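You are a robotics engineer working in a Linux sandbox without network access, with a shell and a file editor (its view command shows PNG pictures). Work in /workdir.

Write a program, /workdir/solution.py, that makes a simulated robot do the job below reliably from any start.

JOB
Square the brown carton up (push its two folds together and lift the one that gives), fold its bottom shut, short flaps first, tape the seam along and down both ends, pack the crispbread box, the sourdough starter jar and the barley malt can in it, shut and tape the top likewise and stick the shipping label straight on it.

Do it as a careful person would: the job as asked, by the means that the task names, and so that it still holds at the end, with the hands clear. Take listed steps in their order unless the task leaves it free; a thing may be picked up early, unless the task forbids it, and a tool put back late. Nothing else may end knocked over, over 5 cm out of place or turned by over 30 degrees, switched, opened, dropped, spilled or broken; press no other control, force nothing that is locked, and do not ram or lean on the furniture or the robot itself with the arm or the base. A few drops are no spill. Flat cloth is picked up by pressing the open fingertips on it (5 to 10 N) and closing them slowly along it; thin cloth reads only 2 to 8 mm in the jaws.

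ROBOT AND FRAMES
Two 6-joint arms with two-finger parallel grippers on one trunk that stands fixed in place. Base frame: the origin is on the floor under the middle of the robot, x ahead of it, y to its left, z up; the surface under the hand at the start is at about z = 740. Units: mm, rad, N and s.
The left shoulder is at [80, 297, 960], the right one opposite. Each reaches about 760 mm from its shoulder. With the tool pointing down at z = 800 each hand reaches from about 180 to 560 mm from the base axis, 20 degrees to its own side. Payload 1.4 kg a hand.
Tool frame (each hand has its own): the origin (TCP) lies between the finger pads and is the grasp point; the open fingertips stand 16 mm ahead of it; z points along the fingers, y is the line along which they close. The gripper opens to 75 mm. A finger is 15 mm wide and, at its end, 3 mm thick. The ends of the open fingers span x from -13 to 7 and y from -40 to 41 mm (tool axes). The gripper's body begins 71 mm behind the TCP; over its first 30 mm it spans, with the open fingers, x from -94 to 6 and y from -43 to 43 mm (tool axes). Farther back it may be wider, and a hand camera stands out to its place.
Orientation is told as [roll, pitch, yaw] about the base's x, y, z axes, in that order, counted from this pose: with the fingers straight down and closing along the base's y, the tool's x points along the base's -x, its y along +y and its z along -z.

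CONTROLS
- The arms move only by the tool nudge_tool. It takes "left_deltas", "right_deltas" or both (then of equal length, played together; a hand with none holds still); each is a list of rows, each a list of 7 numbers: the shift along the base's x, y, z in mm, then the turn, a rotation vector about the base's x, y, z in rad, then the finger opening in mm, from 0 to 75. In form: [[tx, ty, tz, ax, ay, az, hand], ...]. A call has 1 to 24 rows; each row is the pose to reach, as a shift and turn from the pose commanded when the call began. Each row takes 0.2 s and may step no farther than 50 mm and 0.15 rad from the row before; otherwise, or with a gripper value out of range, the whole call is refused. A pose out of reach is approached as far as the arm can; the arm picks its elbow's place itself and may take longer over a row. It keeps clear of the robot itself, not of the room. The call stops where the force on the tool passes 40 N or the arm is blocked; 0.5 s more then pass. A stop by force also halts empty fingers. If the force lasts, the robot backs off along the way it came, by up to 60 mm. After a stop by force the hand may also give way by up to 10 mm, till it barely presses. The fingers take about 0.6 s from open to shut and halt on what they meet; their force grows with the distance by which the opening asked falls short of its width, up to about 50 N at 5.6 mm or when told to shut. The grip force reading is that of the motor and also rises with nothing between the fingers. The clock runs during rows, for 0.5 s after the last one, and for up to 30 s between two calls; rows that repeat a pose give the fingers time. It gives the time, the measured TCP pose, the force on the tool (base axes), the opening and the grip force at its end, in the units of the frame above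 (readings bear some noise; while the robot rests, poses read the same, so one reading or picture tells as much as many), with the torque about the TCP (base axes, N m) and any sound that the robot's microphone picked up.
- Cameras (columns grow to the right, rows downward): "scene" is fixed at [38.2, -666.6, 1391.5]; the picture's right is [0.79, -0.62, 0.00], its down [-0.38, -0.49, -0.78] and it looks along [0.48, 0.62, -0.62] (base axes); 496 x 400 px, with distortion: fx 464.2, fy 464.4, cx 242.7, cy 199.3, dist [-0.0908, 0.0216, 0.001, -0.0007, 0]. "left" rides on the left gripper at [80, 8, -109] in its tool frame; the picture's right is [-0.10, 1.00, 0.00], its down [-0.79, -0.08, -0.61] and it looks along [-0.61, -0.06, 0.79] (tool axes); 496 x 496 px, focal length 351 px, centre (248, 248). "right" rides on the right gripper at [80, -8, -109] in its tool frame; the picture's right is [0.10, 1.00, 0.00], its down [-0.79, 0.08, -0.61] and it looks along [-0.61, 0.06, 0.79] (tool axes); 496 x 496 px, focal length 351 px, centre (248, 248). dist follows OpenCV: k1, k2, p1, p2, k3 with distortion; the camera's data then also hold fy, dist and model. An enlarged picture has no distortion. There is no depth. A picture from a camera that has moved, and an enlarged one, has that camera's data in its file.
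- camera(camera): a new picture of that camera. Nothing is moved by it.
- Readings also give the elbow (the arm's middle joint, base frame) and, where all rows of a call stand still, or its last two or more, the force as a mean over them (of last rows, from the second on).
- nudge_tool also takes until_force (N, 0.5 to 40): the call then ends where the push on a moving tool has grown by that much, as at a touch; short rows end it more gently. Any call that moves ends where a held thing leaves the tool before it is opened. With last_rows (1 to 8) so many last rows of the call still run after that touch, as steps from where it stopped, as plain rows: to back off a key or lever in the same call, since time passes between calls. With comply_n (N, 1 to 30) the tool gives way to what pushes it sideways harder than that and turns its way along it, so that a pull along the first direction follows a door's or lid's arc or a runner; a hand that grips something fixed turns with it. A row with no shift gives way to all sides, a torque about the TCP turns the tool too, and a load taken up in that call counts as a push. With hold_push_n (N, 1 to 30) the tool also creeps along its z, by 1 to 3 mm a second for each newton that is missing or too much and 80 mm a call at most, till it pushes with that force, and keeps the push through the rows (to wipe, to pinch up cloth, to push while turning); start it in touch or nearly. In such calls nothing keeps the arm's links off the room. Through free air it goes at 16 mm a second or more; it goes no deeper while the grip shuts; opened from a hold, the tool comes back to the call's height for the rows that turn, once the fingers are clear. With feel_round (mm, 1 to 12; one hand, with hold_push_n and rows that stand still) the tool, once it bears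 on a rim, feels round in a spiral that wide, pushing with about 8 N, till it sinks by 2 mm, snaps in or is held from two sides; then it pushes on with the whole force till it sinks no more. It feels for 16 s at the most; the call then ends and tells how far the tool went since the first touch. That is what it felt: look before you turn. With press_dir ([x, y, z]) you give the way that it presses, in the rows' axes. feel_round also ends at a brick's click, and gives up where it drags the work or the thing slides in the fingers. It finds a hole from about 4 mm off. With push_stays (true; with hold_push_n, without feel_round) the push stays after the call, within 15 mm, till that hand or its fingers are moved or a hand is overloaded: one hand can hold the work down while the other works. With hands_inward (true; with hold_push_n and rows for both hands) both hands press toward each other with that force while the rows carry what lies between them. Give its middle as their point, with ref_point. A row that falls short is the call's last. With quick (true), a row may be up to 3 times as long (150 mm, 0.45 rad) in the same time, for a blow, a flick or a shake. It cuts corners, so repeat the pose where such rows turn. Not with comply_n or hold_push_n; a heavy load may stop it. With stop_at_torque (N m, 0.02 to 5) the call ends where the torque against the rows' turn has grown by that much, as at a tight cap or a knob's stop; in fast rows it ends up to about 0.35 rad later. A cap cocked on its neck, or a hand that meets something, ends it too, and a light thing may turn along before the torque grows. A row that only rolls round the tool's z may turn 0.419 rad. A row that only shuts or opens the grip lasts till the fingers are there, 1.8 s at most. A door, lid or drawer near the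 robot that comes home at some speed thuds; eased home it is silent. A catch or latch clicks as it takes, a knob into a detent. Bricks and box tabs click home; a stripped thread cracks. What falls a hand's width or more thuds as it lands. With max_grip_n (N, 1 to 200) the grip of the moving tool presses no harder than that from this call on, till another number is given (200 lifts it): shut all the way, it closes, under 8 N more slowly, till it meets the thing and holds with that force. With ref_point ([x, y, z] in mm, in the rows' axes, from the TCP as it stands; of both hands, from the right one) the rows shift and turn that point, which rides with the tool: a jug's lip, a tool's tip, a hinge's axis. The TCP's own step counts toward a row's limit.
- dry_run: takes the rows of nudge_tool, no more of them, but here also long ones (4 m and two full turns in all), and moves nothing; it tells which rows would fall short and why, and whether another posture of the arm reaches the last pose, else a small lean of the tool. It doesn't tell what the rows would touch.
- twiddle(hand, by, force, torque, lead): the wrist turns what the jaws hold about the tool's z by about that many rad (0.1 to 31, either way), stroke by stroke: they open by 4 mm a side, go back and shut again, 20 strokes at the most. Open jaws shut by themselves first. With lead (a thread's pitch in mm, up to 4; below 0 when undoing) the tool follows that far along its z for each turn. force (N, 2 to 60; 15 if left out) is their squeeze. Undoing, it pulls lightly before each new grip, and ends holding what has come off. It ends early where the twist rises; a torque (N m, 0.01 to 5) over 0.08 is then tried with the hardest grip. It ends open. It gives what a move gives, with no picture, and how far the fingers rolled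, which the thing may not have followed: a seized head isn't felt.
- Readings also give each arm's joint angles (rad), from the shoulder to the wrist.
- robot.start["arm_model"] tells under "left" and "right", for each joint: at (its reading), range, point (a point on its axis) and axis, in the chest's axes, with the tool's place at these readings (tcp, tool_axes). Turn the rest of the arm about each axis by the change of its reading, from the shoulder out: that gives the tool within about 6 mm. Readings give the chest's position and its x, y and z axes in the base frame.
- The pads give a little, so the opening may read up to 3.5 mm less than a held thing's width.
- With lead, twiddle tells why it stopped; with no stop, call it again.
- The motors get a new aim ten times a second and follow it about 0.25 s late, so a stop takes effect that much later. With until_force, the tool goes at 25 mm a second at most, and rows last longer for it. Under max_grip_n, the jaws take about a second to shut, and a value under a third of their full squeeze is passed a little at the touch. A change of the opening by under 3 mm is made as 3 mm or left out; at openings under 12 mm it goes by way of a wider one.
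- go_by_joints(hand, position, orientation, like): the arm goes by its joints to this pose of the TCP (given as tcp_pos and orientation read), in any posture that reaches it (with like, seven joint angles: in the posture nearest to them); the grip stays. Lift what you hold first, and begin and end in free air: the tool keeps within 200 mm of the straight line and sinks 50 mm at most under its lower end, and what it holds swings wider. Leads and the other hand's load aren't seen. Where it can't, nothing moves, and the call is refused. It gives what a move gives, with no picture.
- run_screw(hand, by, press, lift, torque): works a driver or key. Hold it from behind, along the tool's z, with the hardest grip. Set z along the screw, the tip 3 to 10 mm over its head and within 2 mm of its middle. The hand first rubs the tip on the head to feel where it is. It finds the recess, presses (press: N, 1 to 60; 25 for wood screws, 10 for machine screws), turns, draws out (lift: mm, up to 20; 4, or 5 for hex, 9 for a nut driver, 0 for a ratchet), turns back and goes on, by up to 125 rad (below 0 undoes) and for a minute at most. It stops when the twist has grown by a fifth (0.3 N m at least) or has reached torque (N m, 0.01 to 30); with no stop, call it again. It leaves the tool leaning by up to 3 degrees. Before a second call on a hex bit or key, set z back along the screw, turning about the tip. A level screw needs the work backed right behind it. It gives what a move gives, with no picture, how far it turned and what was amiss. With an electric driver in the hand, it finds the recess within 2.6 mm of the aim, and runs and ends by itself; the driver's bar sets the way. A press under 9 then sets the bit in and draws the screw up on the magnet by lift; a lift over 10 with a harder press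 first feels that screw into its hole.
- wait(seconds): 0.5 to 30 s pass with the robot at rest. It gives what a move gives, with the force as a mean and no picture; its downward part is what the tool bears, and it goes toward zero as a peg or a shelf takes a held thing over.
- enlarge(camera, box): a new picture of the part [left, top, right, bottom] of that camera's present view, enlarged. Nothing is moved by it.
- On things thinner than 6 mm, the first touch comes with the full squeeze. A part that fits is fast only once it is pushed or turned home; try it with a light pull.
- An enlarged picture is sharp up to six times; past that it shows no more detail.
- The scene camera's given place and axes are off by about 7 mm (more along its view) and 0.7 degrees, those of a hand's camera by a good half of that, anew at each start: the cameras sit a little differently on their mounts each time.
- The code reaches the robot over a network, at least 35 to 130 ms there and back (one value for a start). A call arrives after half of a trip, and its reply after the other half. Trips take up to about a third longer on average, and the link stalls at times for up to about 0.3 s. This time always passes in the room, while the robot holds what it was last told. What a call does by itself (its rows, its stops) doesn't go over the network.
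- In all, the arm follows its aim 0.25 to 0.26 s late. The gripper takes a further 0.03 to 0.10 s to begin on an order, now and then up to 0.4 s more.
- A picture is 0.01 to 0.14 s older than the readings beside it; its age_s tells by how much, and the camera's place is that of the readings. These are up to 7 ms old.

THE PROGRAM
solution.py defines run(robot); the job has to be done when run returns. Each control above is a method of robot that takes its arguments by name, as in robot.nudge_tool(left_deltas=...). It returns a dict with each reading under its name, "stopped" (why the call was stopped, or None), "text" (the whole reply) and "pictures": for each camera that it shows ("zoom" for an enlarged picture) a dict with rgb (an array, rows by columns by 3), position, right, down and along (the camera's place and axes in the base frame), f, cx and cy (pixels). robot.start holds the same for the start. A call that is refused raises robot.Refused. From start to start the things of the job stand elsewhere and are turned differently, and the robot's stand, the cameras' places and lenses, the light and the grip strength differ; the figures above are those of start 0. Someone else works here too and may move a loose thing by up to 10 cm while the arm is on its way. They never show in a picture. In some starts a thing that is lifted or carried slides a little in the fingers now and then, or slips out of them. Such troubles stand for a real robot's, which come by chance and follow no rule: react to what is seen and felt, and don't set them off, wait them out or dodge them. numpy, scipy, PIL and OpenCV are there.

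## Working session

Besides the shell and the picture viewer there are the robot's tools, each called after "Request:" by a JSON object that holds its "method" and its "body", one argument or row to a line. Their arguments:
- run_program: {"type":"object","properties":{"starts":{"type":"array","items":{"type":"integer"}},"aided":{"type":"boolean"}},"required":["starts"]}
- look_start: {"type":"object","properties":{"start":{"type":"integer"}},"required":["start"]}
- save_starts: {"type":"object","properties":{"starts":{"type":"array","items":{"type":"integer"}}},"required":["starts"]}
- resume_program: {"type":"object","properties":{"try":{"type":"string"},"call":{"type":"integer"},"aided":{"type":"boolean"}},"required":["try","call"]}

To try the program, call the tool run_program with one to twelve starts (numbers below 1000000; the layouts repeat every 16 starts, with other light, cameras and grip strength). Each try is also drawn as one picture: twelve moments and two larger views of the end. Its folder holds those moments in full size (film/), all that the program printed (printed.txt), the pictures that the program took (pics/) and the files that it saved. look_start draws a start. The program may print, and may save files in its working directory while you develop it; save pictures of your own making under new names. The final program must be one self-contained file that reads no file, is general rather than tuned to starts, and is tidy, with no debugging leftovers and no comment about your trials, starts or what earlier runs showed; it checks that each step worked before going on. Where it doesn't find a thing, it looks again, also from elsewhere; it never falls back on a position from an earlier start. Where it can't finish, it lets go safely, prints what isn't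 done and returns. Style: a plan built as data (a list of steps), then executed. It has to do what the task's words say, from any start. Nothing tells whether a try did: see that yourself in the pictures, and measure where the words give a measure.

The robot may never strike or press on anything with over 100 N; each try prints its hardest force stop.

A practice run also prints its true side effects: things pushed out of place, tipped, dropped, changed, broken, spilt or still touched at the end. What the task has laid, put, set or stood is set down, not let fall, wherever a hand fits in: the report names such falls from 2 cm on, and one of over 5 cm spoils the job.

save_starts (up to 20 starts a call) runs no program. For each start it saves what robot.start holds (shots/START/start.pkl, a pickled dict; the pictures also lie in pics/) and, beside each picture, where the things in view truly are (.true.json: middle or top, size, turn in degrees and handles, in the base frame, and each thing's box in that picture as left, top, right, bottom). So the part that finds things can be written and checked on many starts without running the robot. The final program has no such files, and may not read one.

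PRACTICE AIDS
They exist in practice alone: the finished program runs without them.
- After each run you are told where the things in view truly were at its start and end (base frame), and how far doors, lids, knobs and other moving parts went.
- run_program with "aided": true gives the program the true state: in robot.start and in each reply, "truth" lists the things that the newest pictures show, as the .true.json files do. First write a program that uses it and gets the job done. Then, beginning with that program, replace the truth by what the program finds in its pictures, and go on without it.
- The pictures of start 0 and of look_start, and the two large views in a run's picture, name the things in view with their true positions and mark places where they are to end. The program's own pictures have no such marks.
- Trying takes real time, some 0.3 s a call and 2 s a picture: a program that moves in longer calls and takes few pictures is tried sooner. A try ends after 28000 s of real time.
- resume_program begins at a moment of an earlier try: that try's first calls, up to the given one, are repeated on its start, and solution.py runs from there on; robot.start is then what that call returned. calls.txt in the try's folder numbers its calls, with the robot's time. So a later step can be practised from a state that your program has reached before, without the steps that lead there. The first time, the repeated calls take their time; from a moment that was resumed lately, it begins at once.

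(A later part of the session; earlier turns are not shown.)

View /workdir/tmp/b.png

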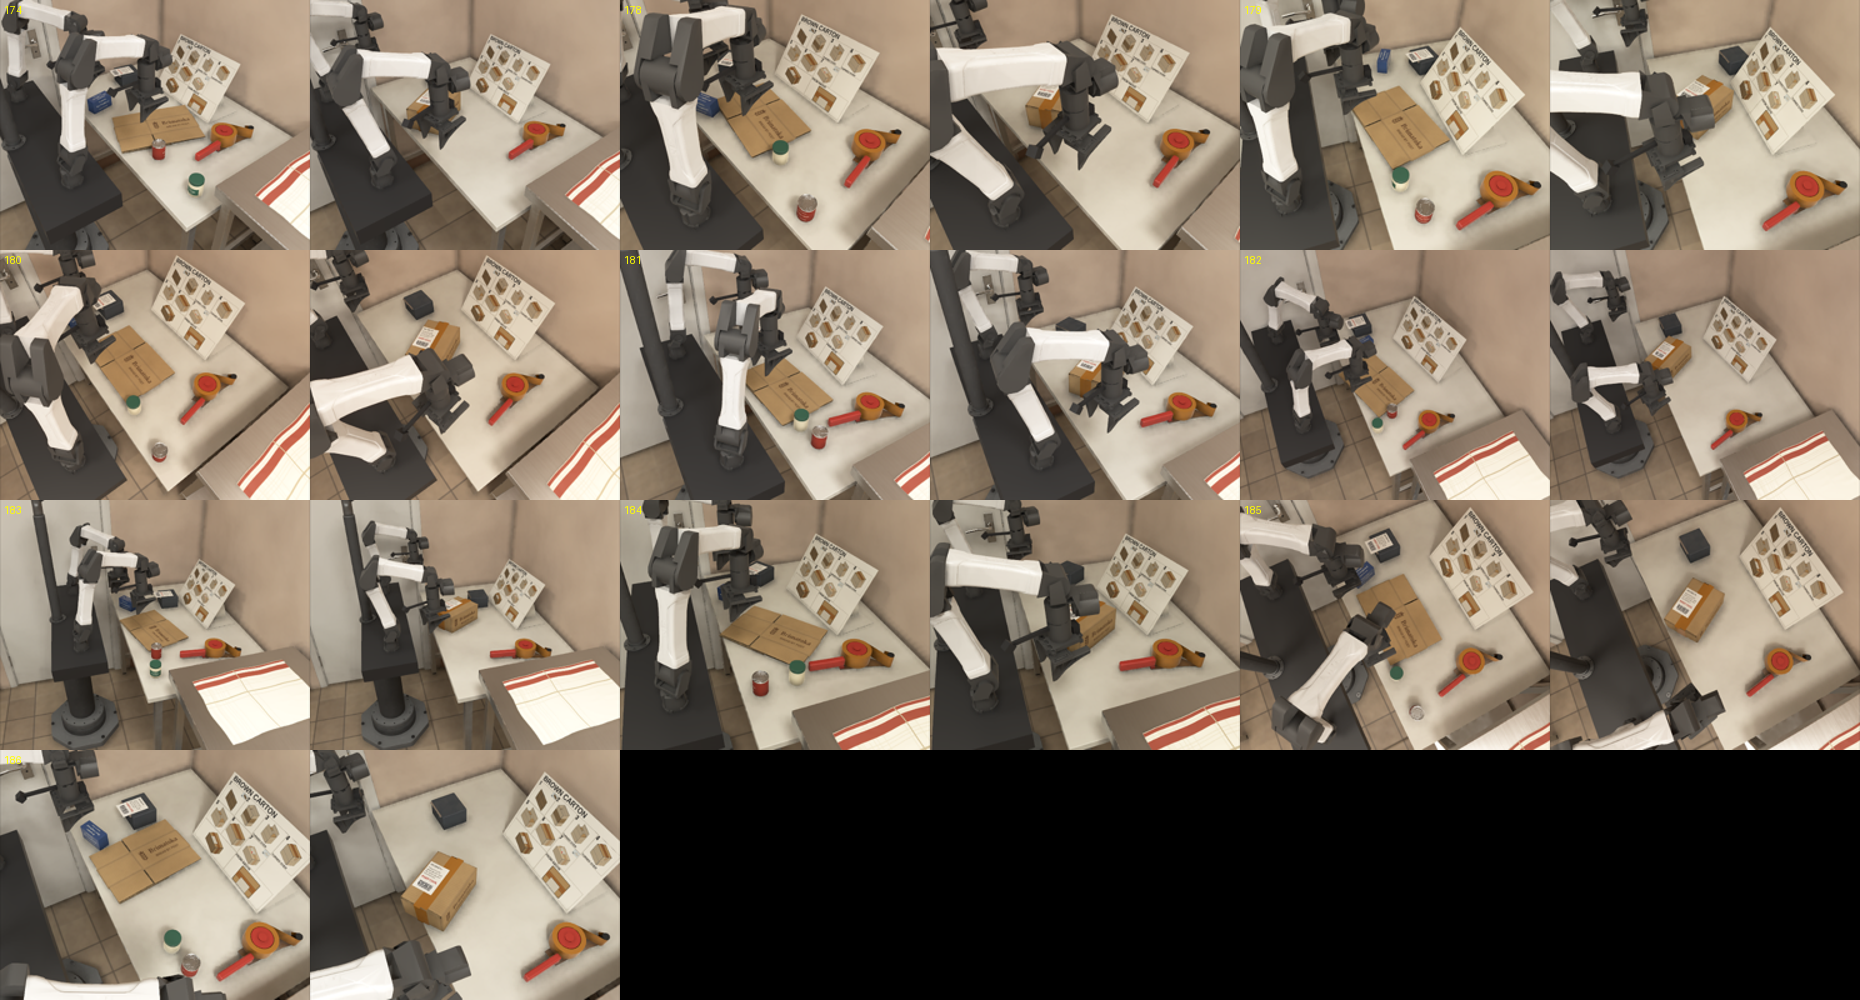

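View /workdir/tmp/a.png

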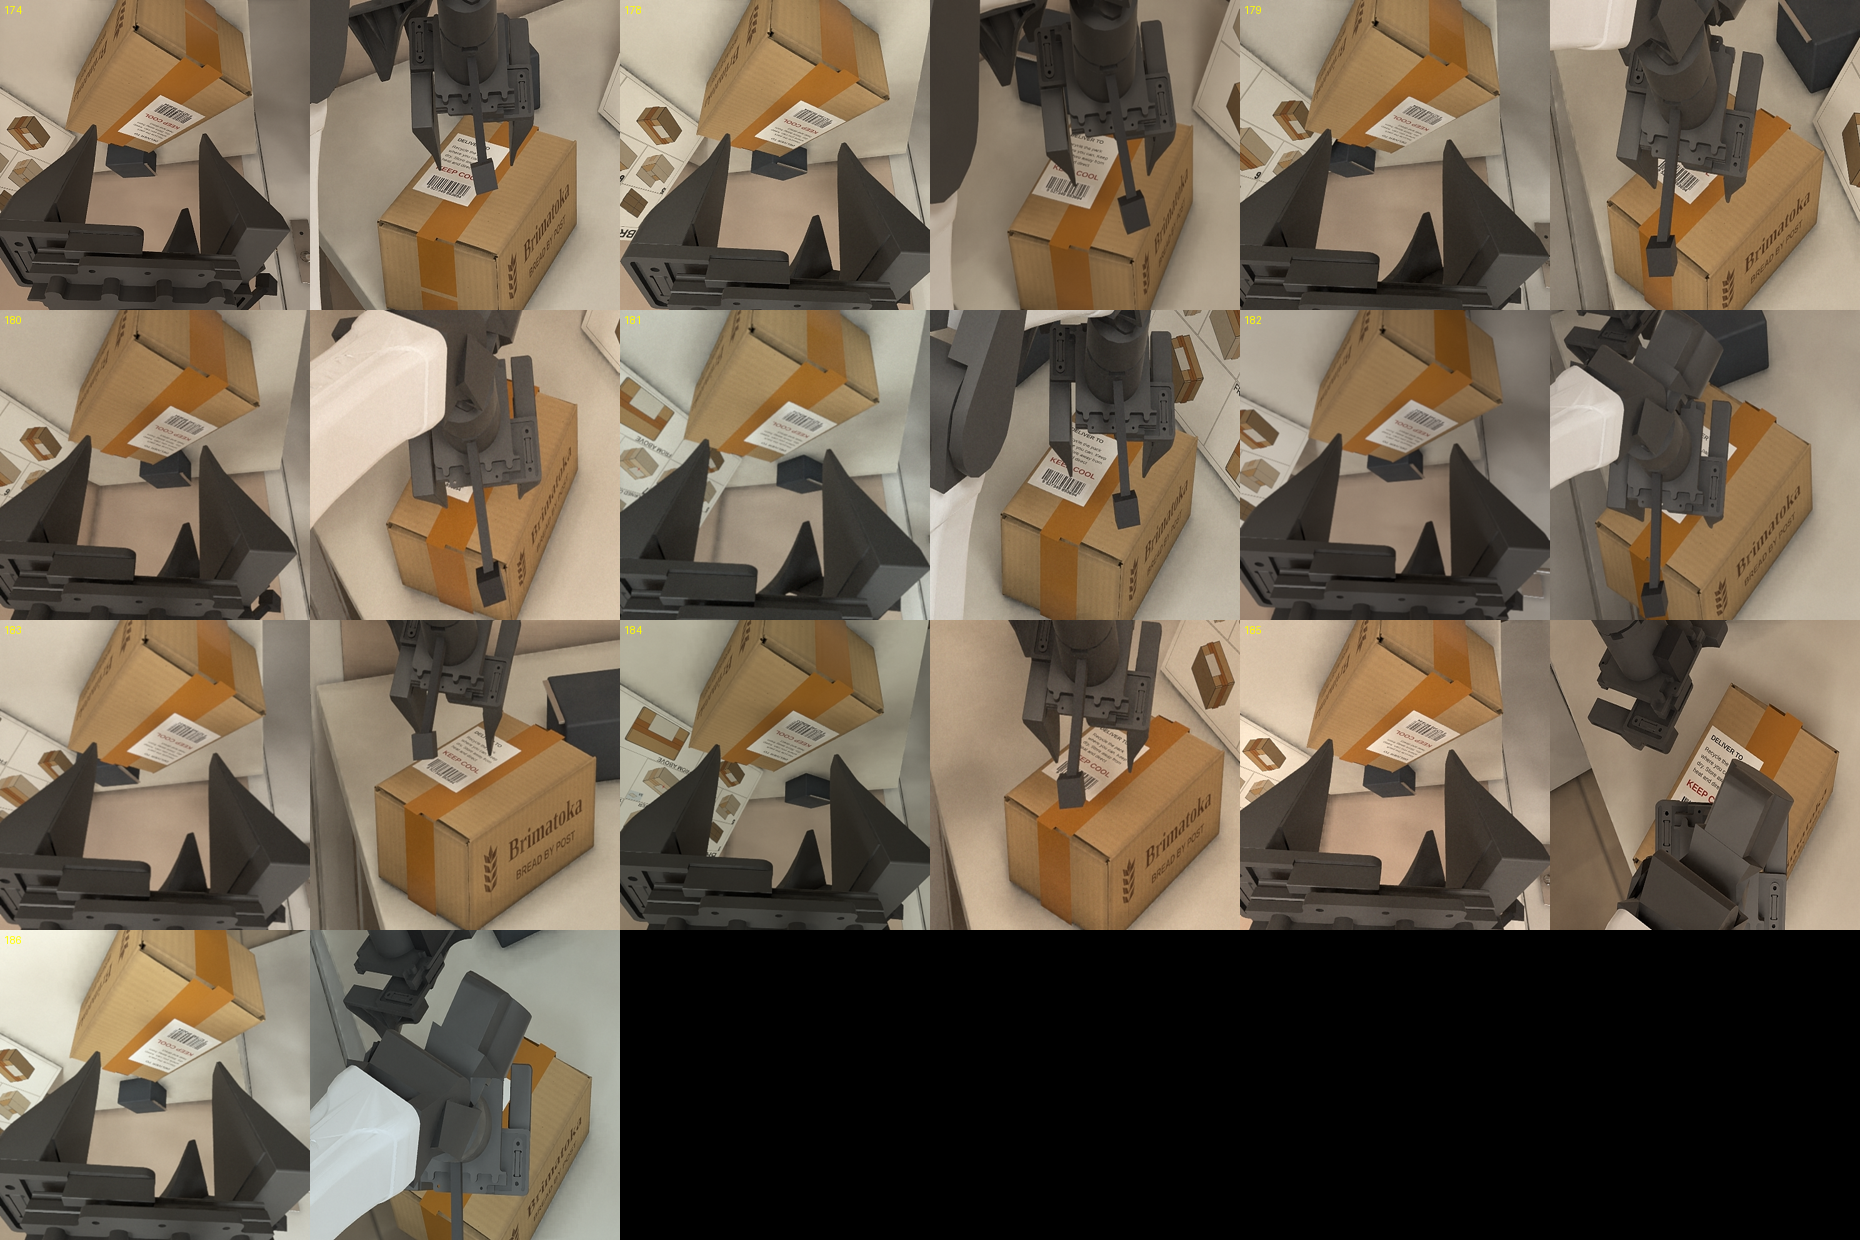

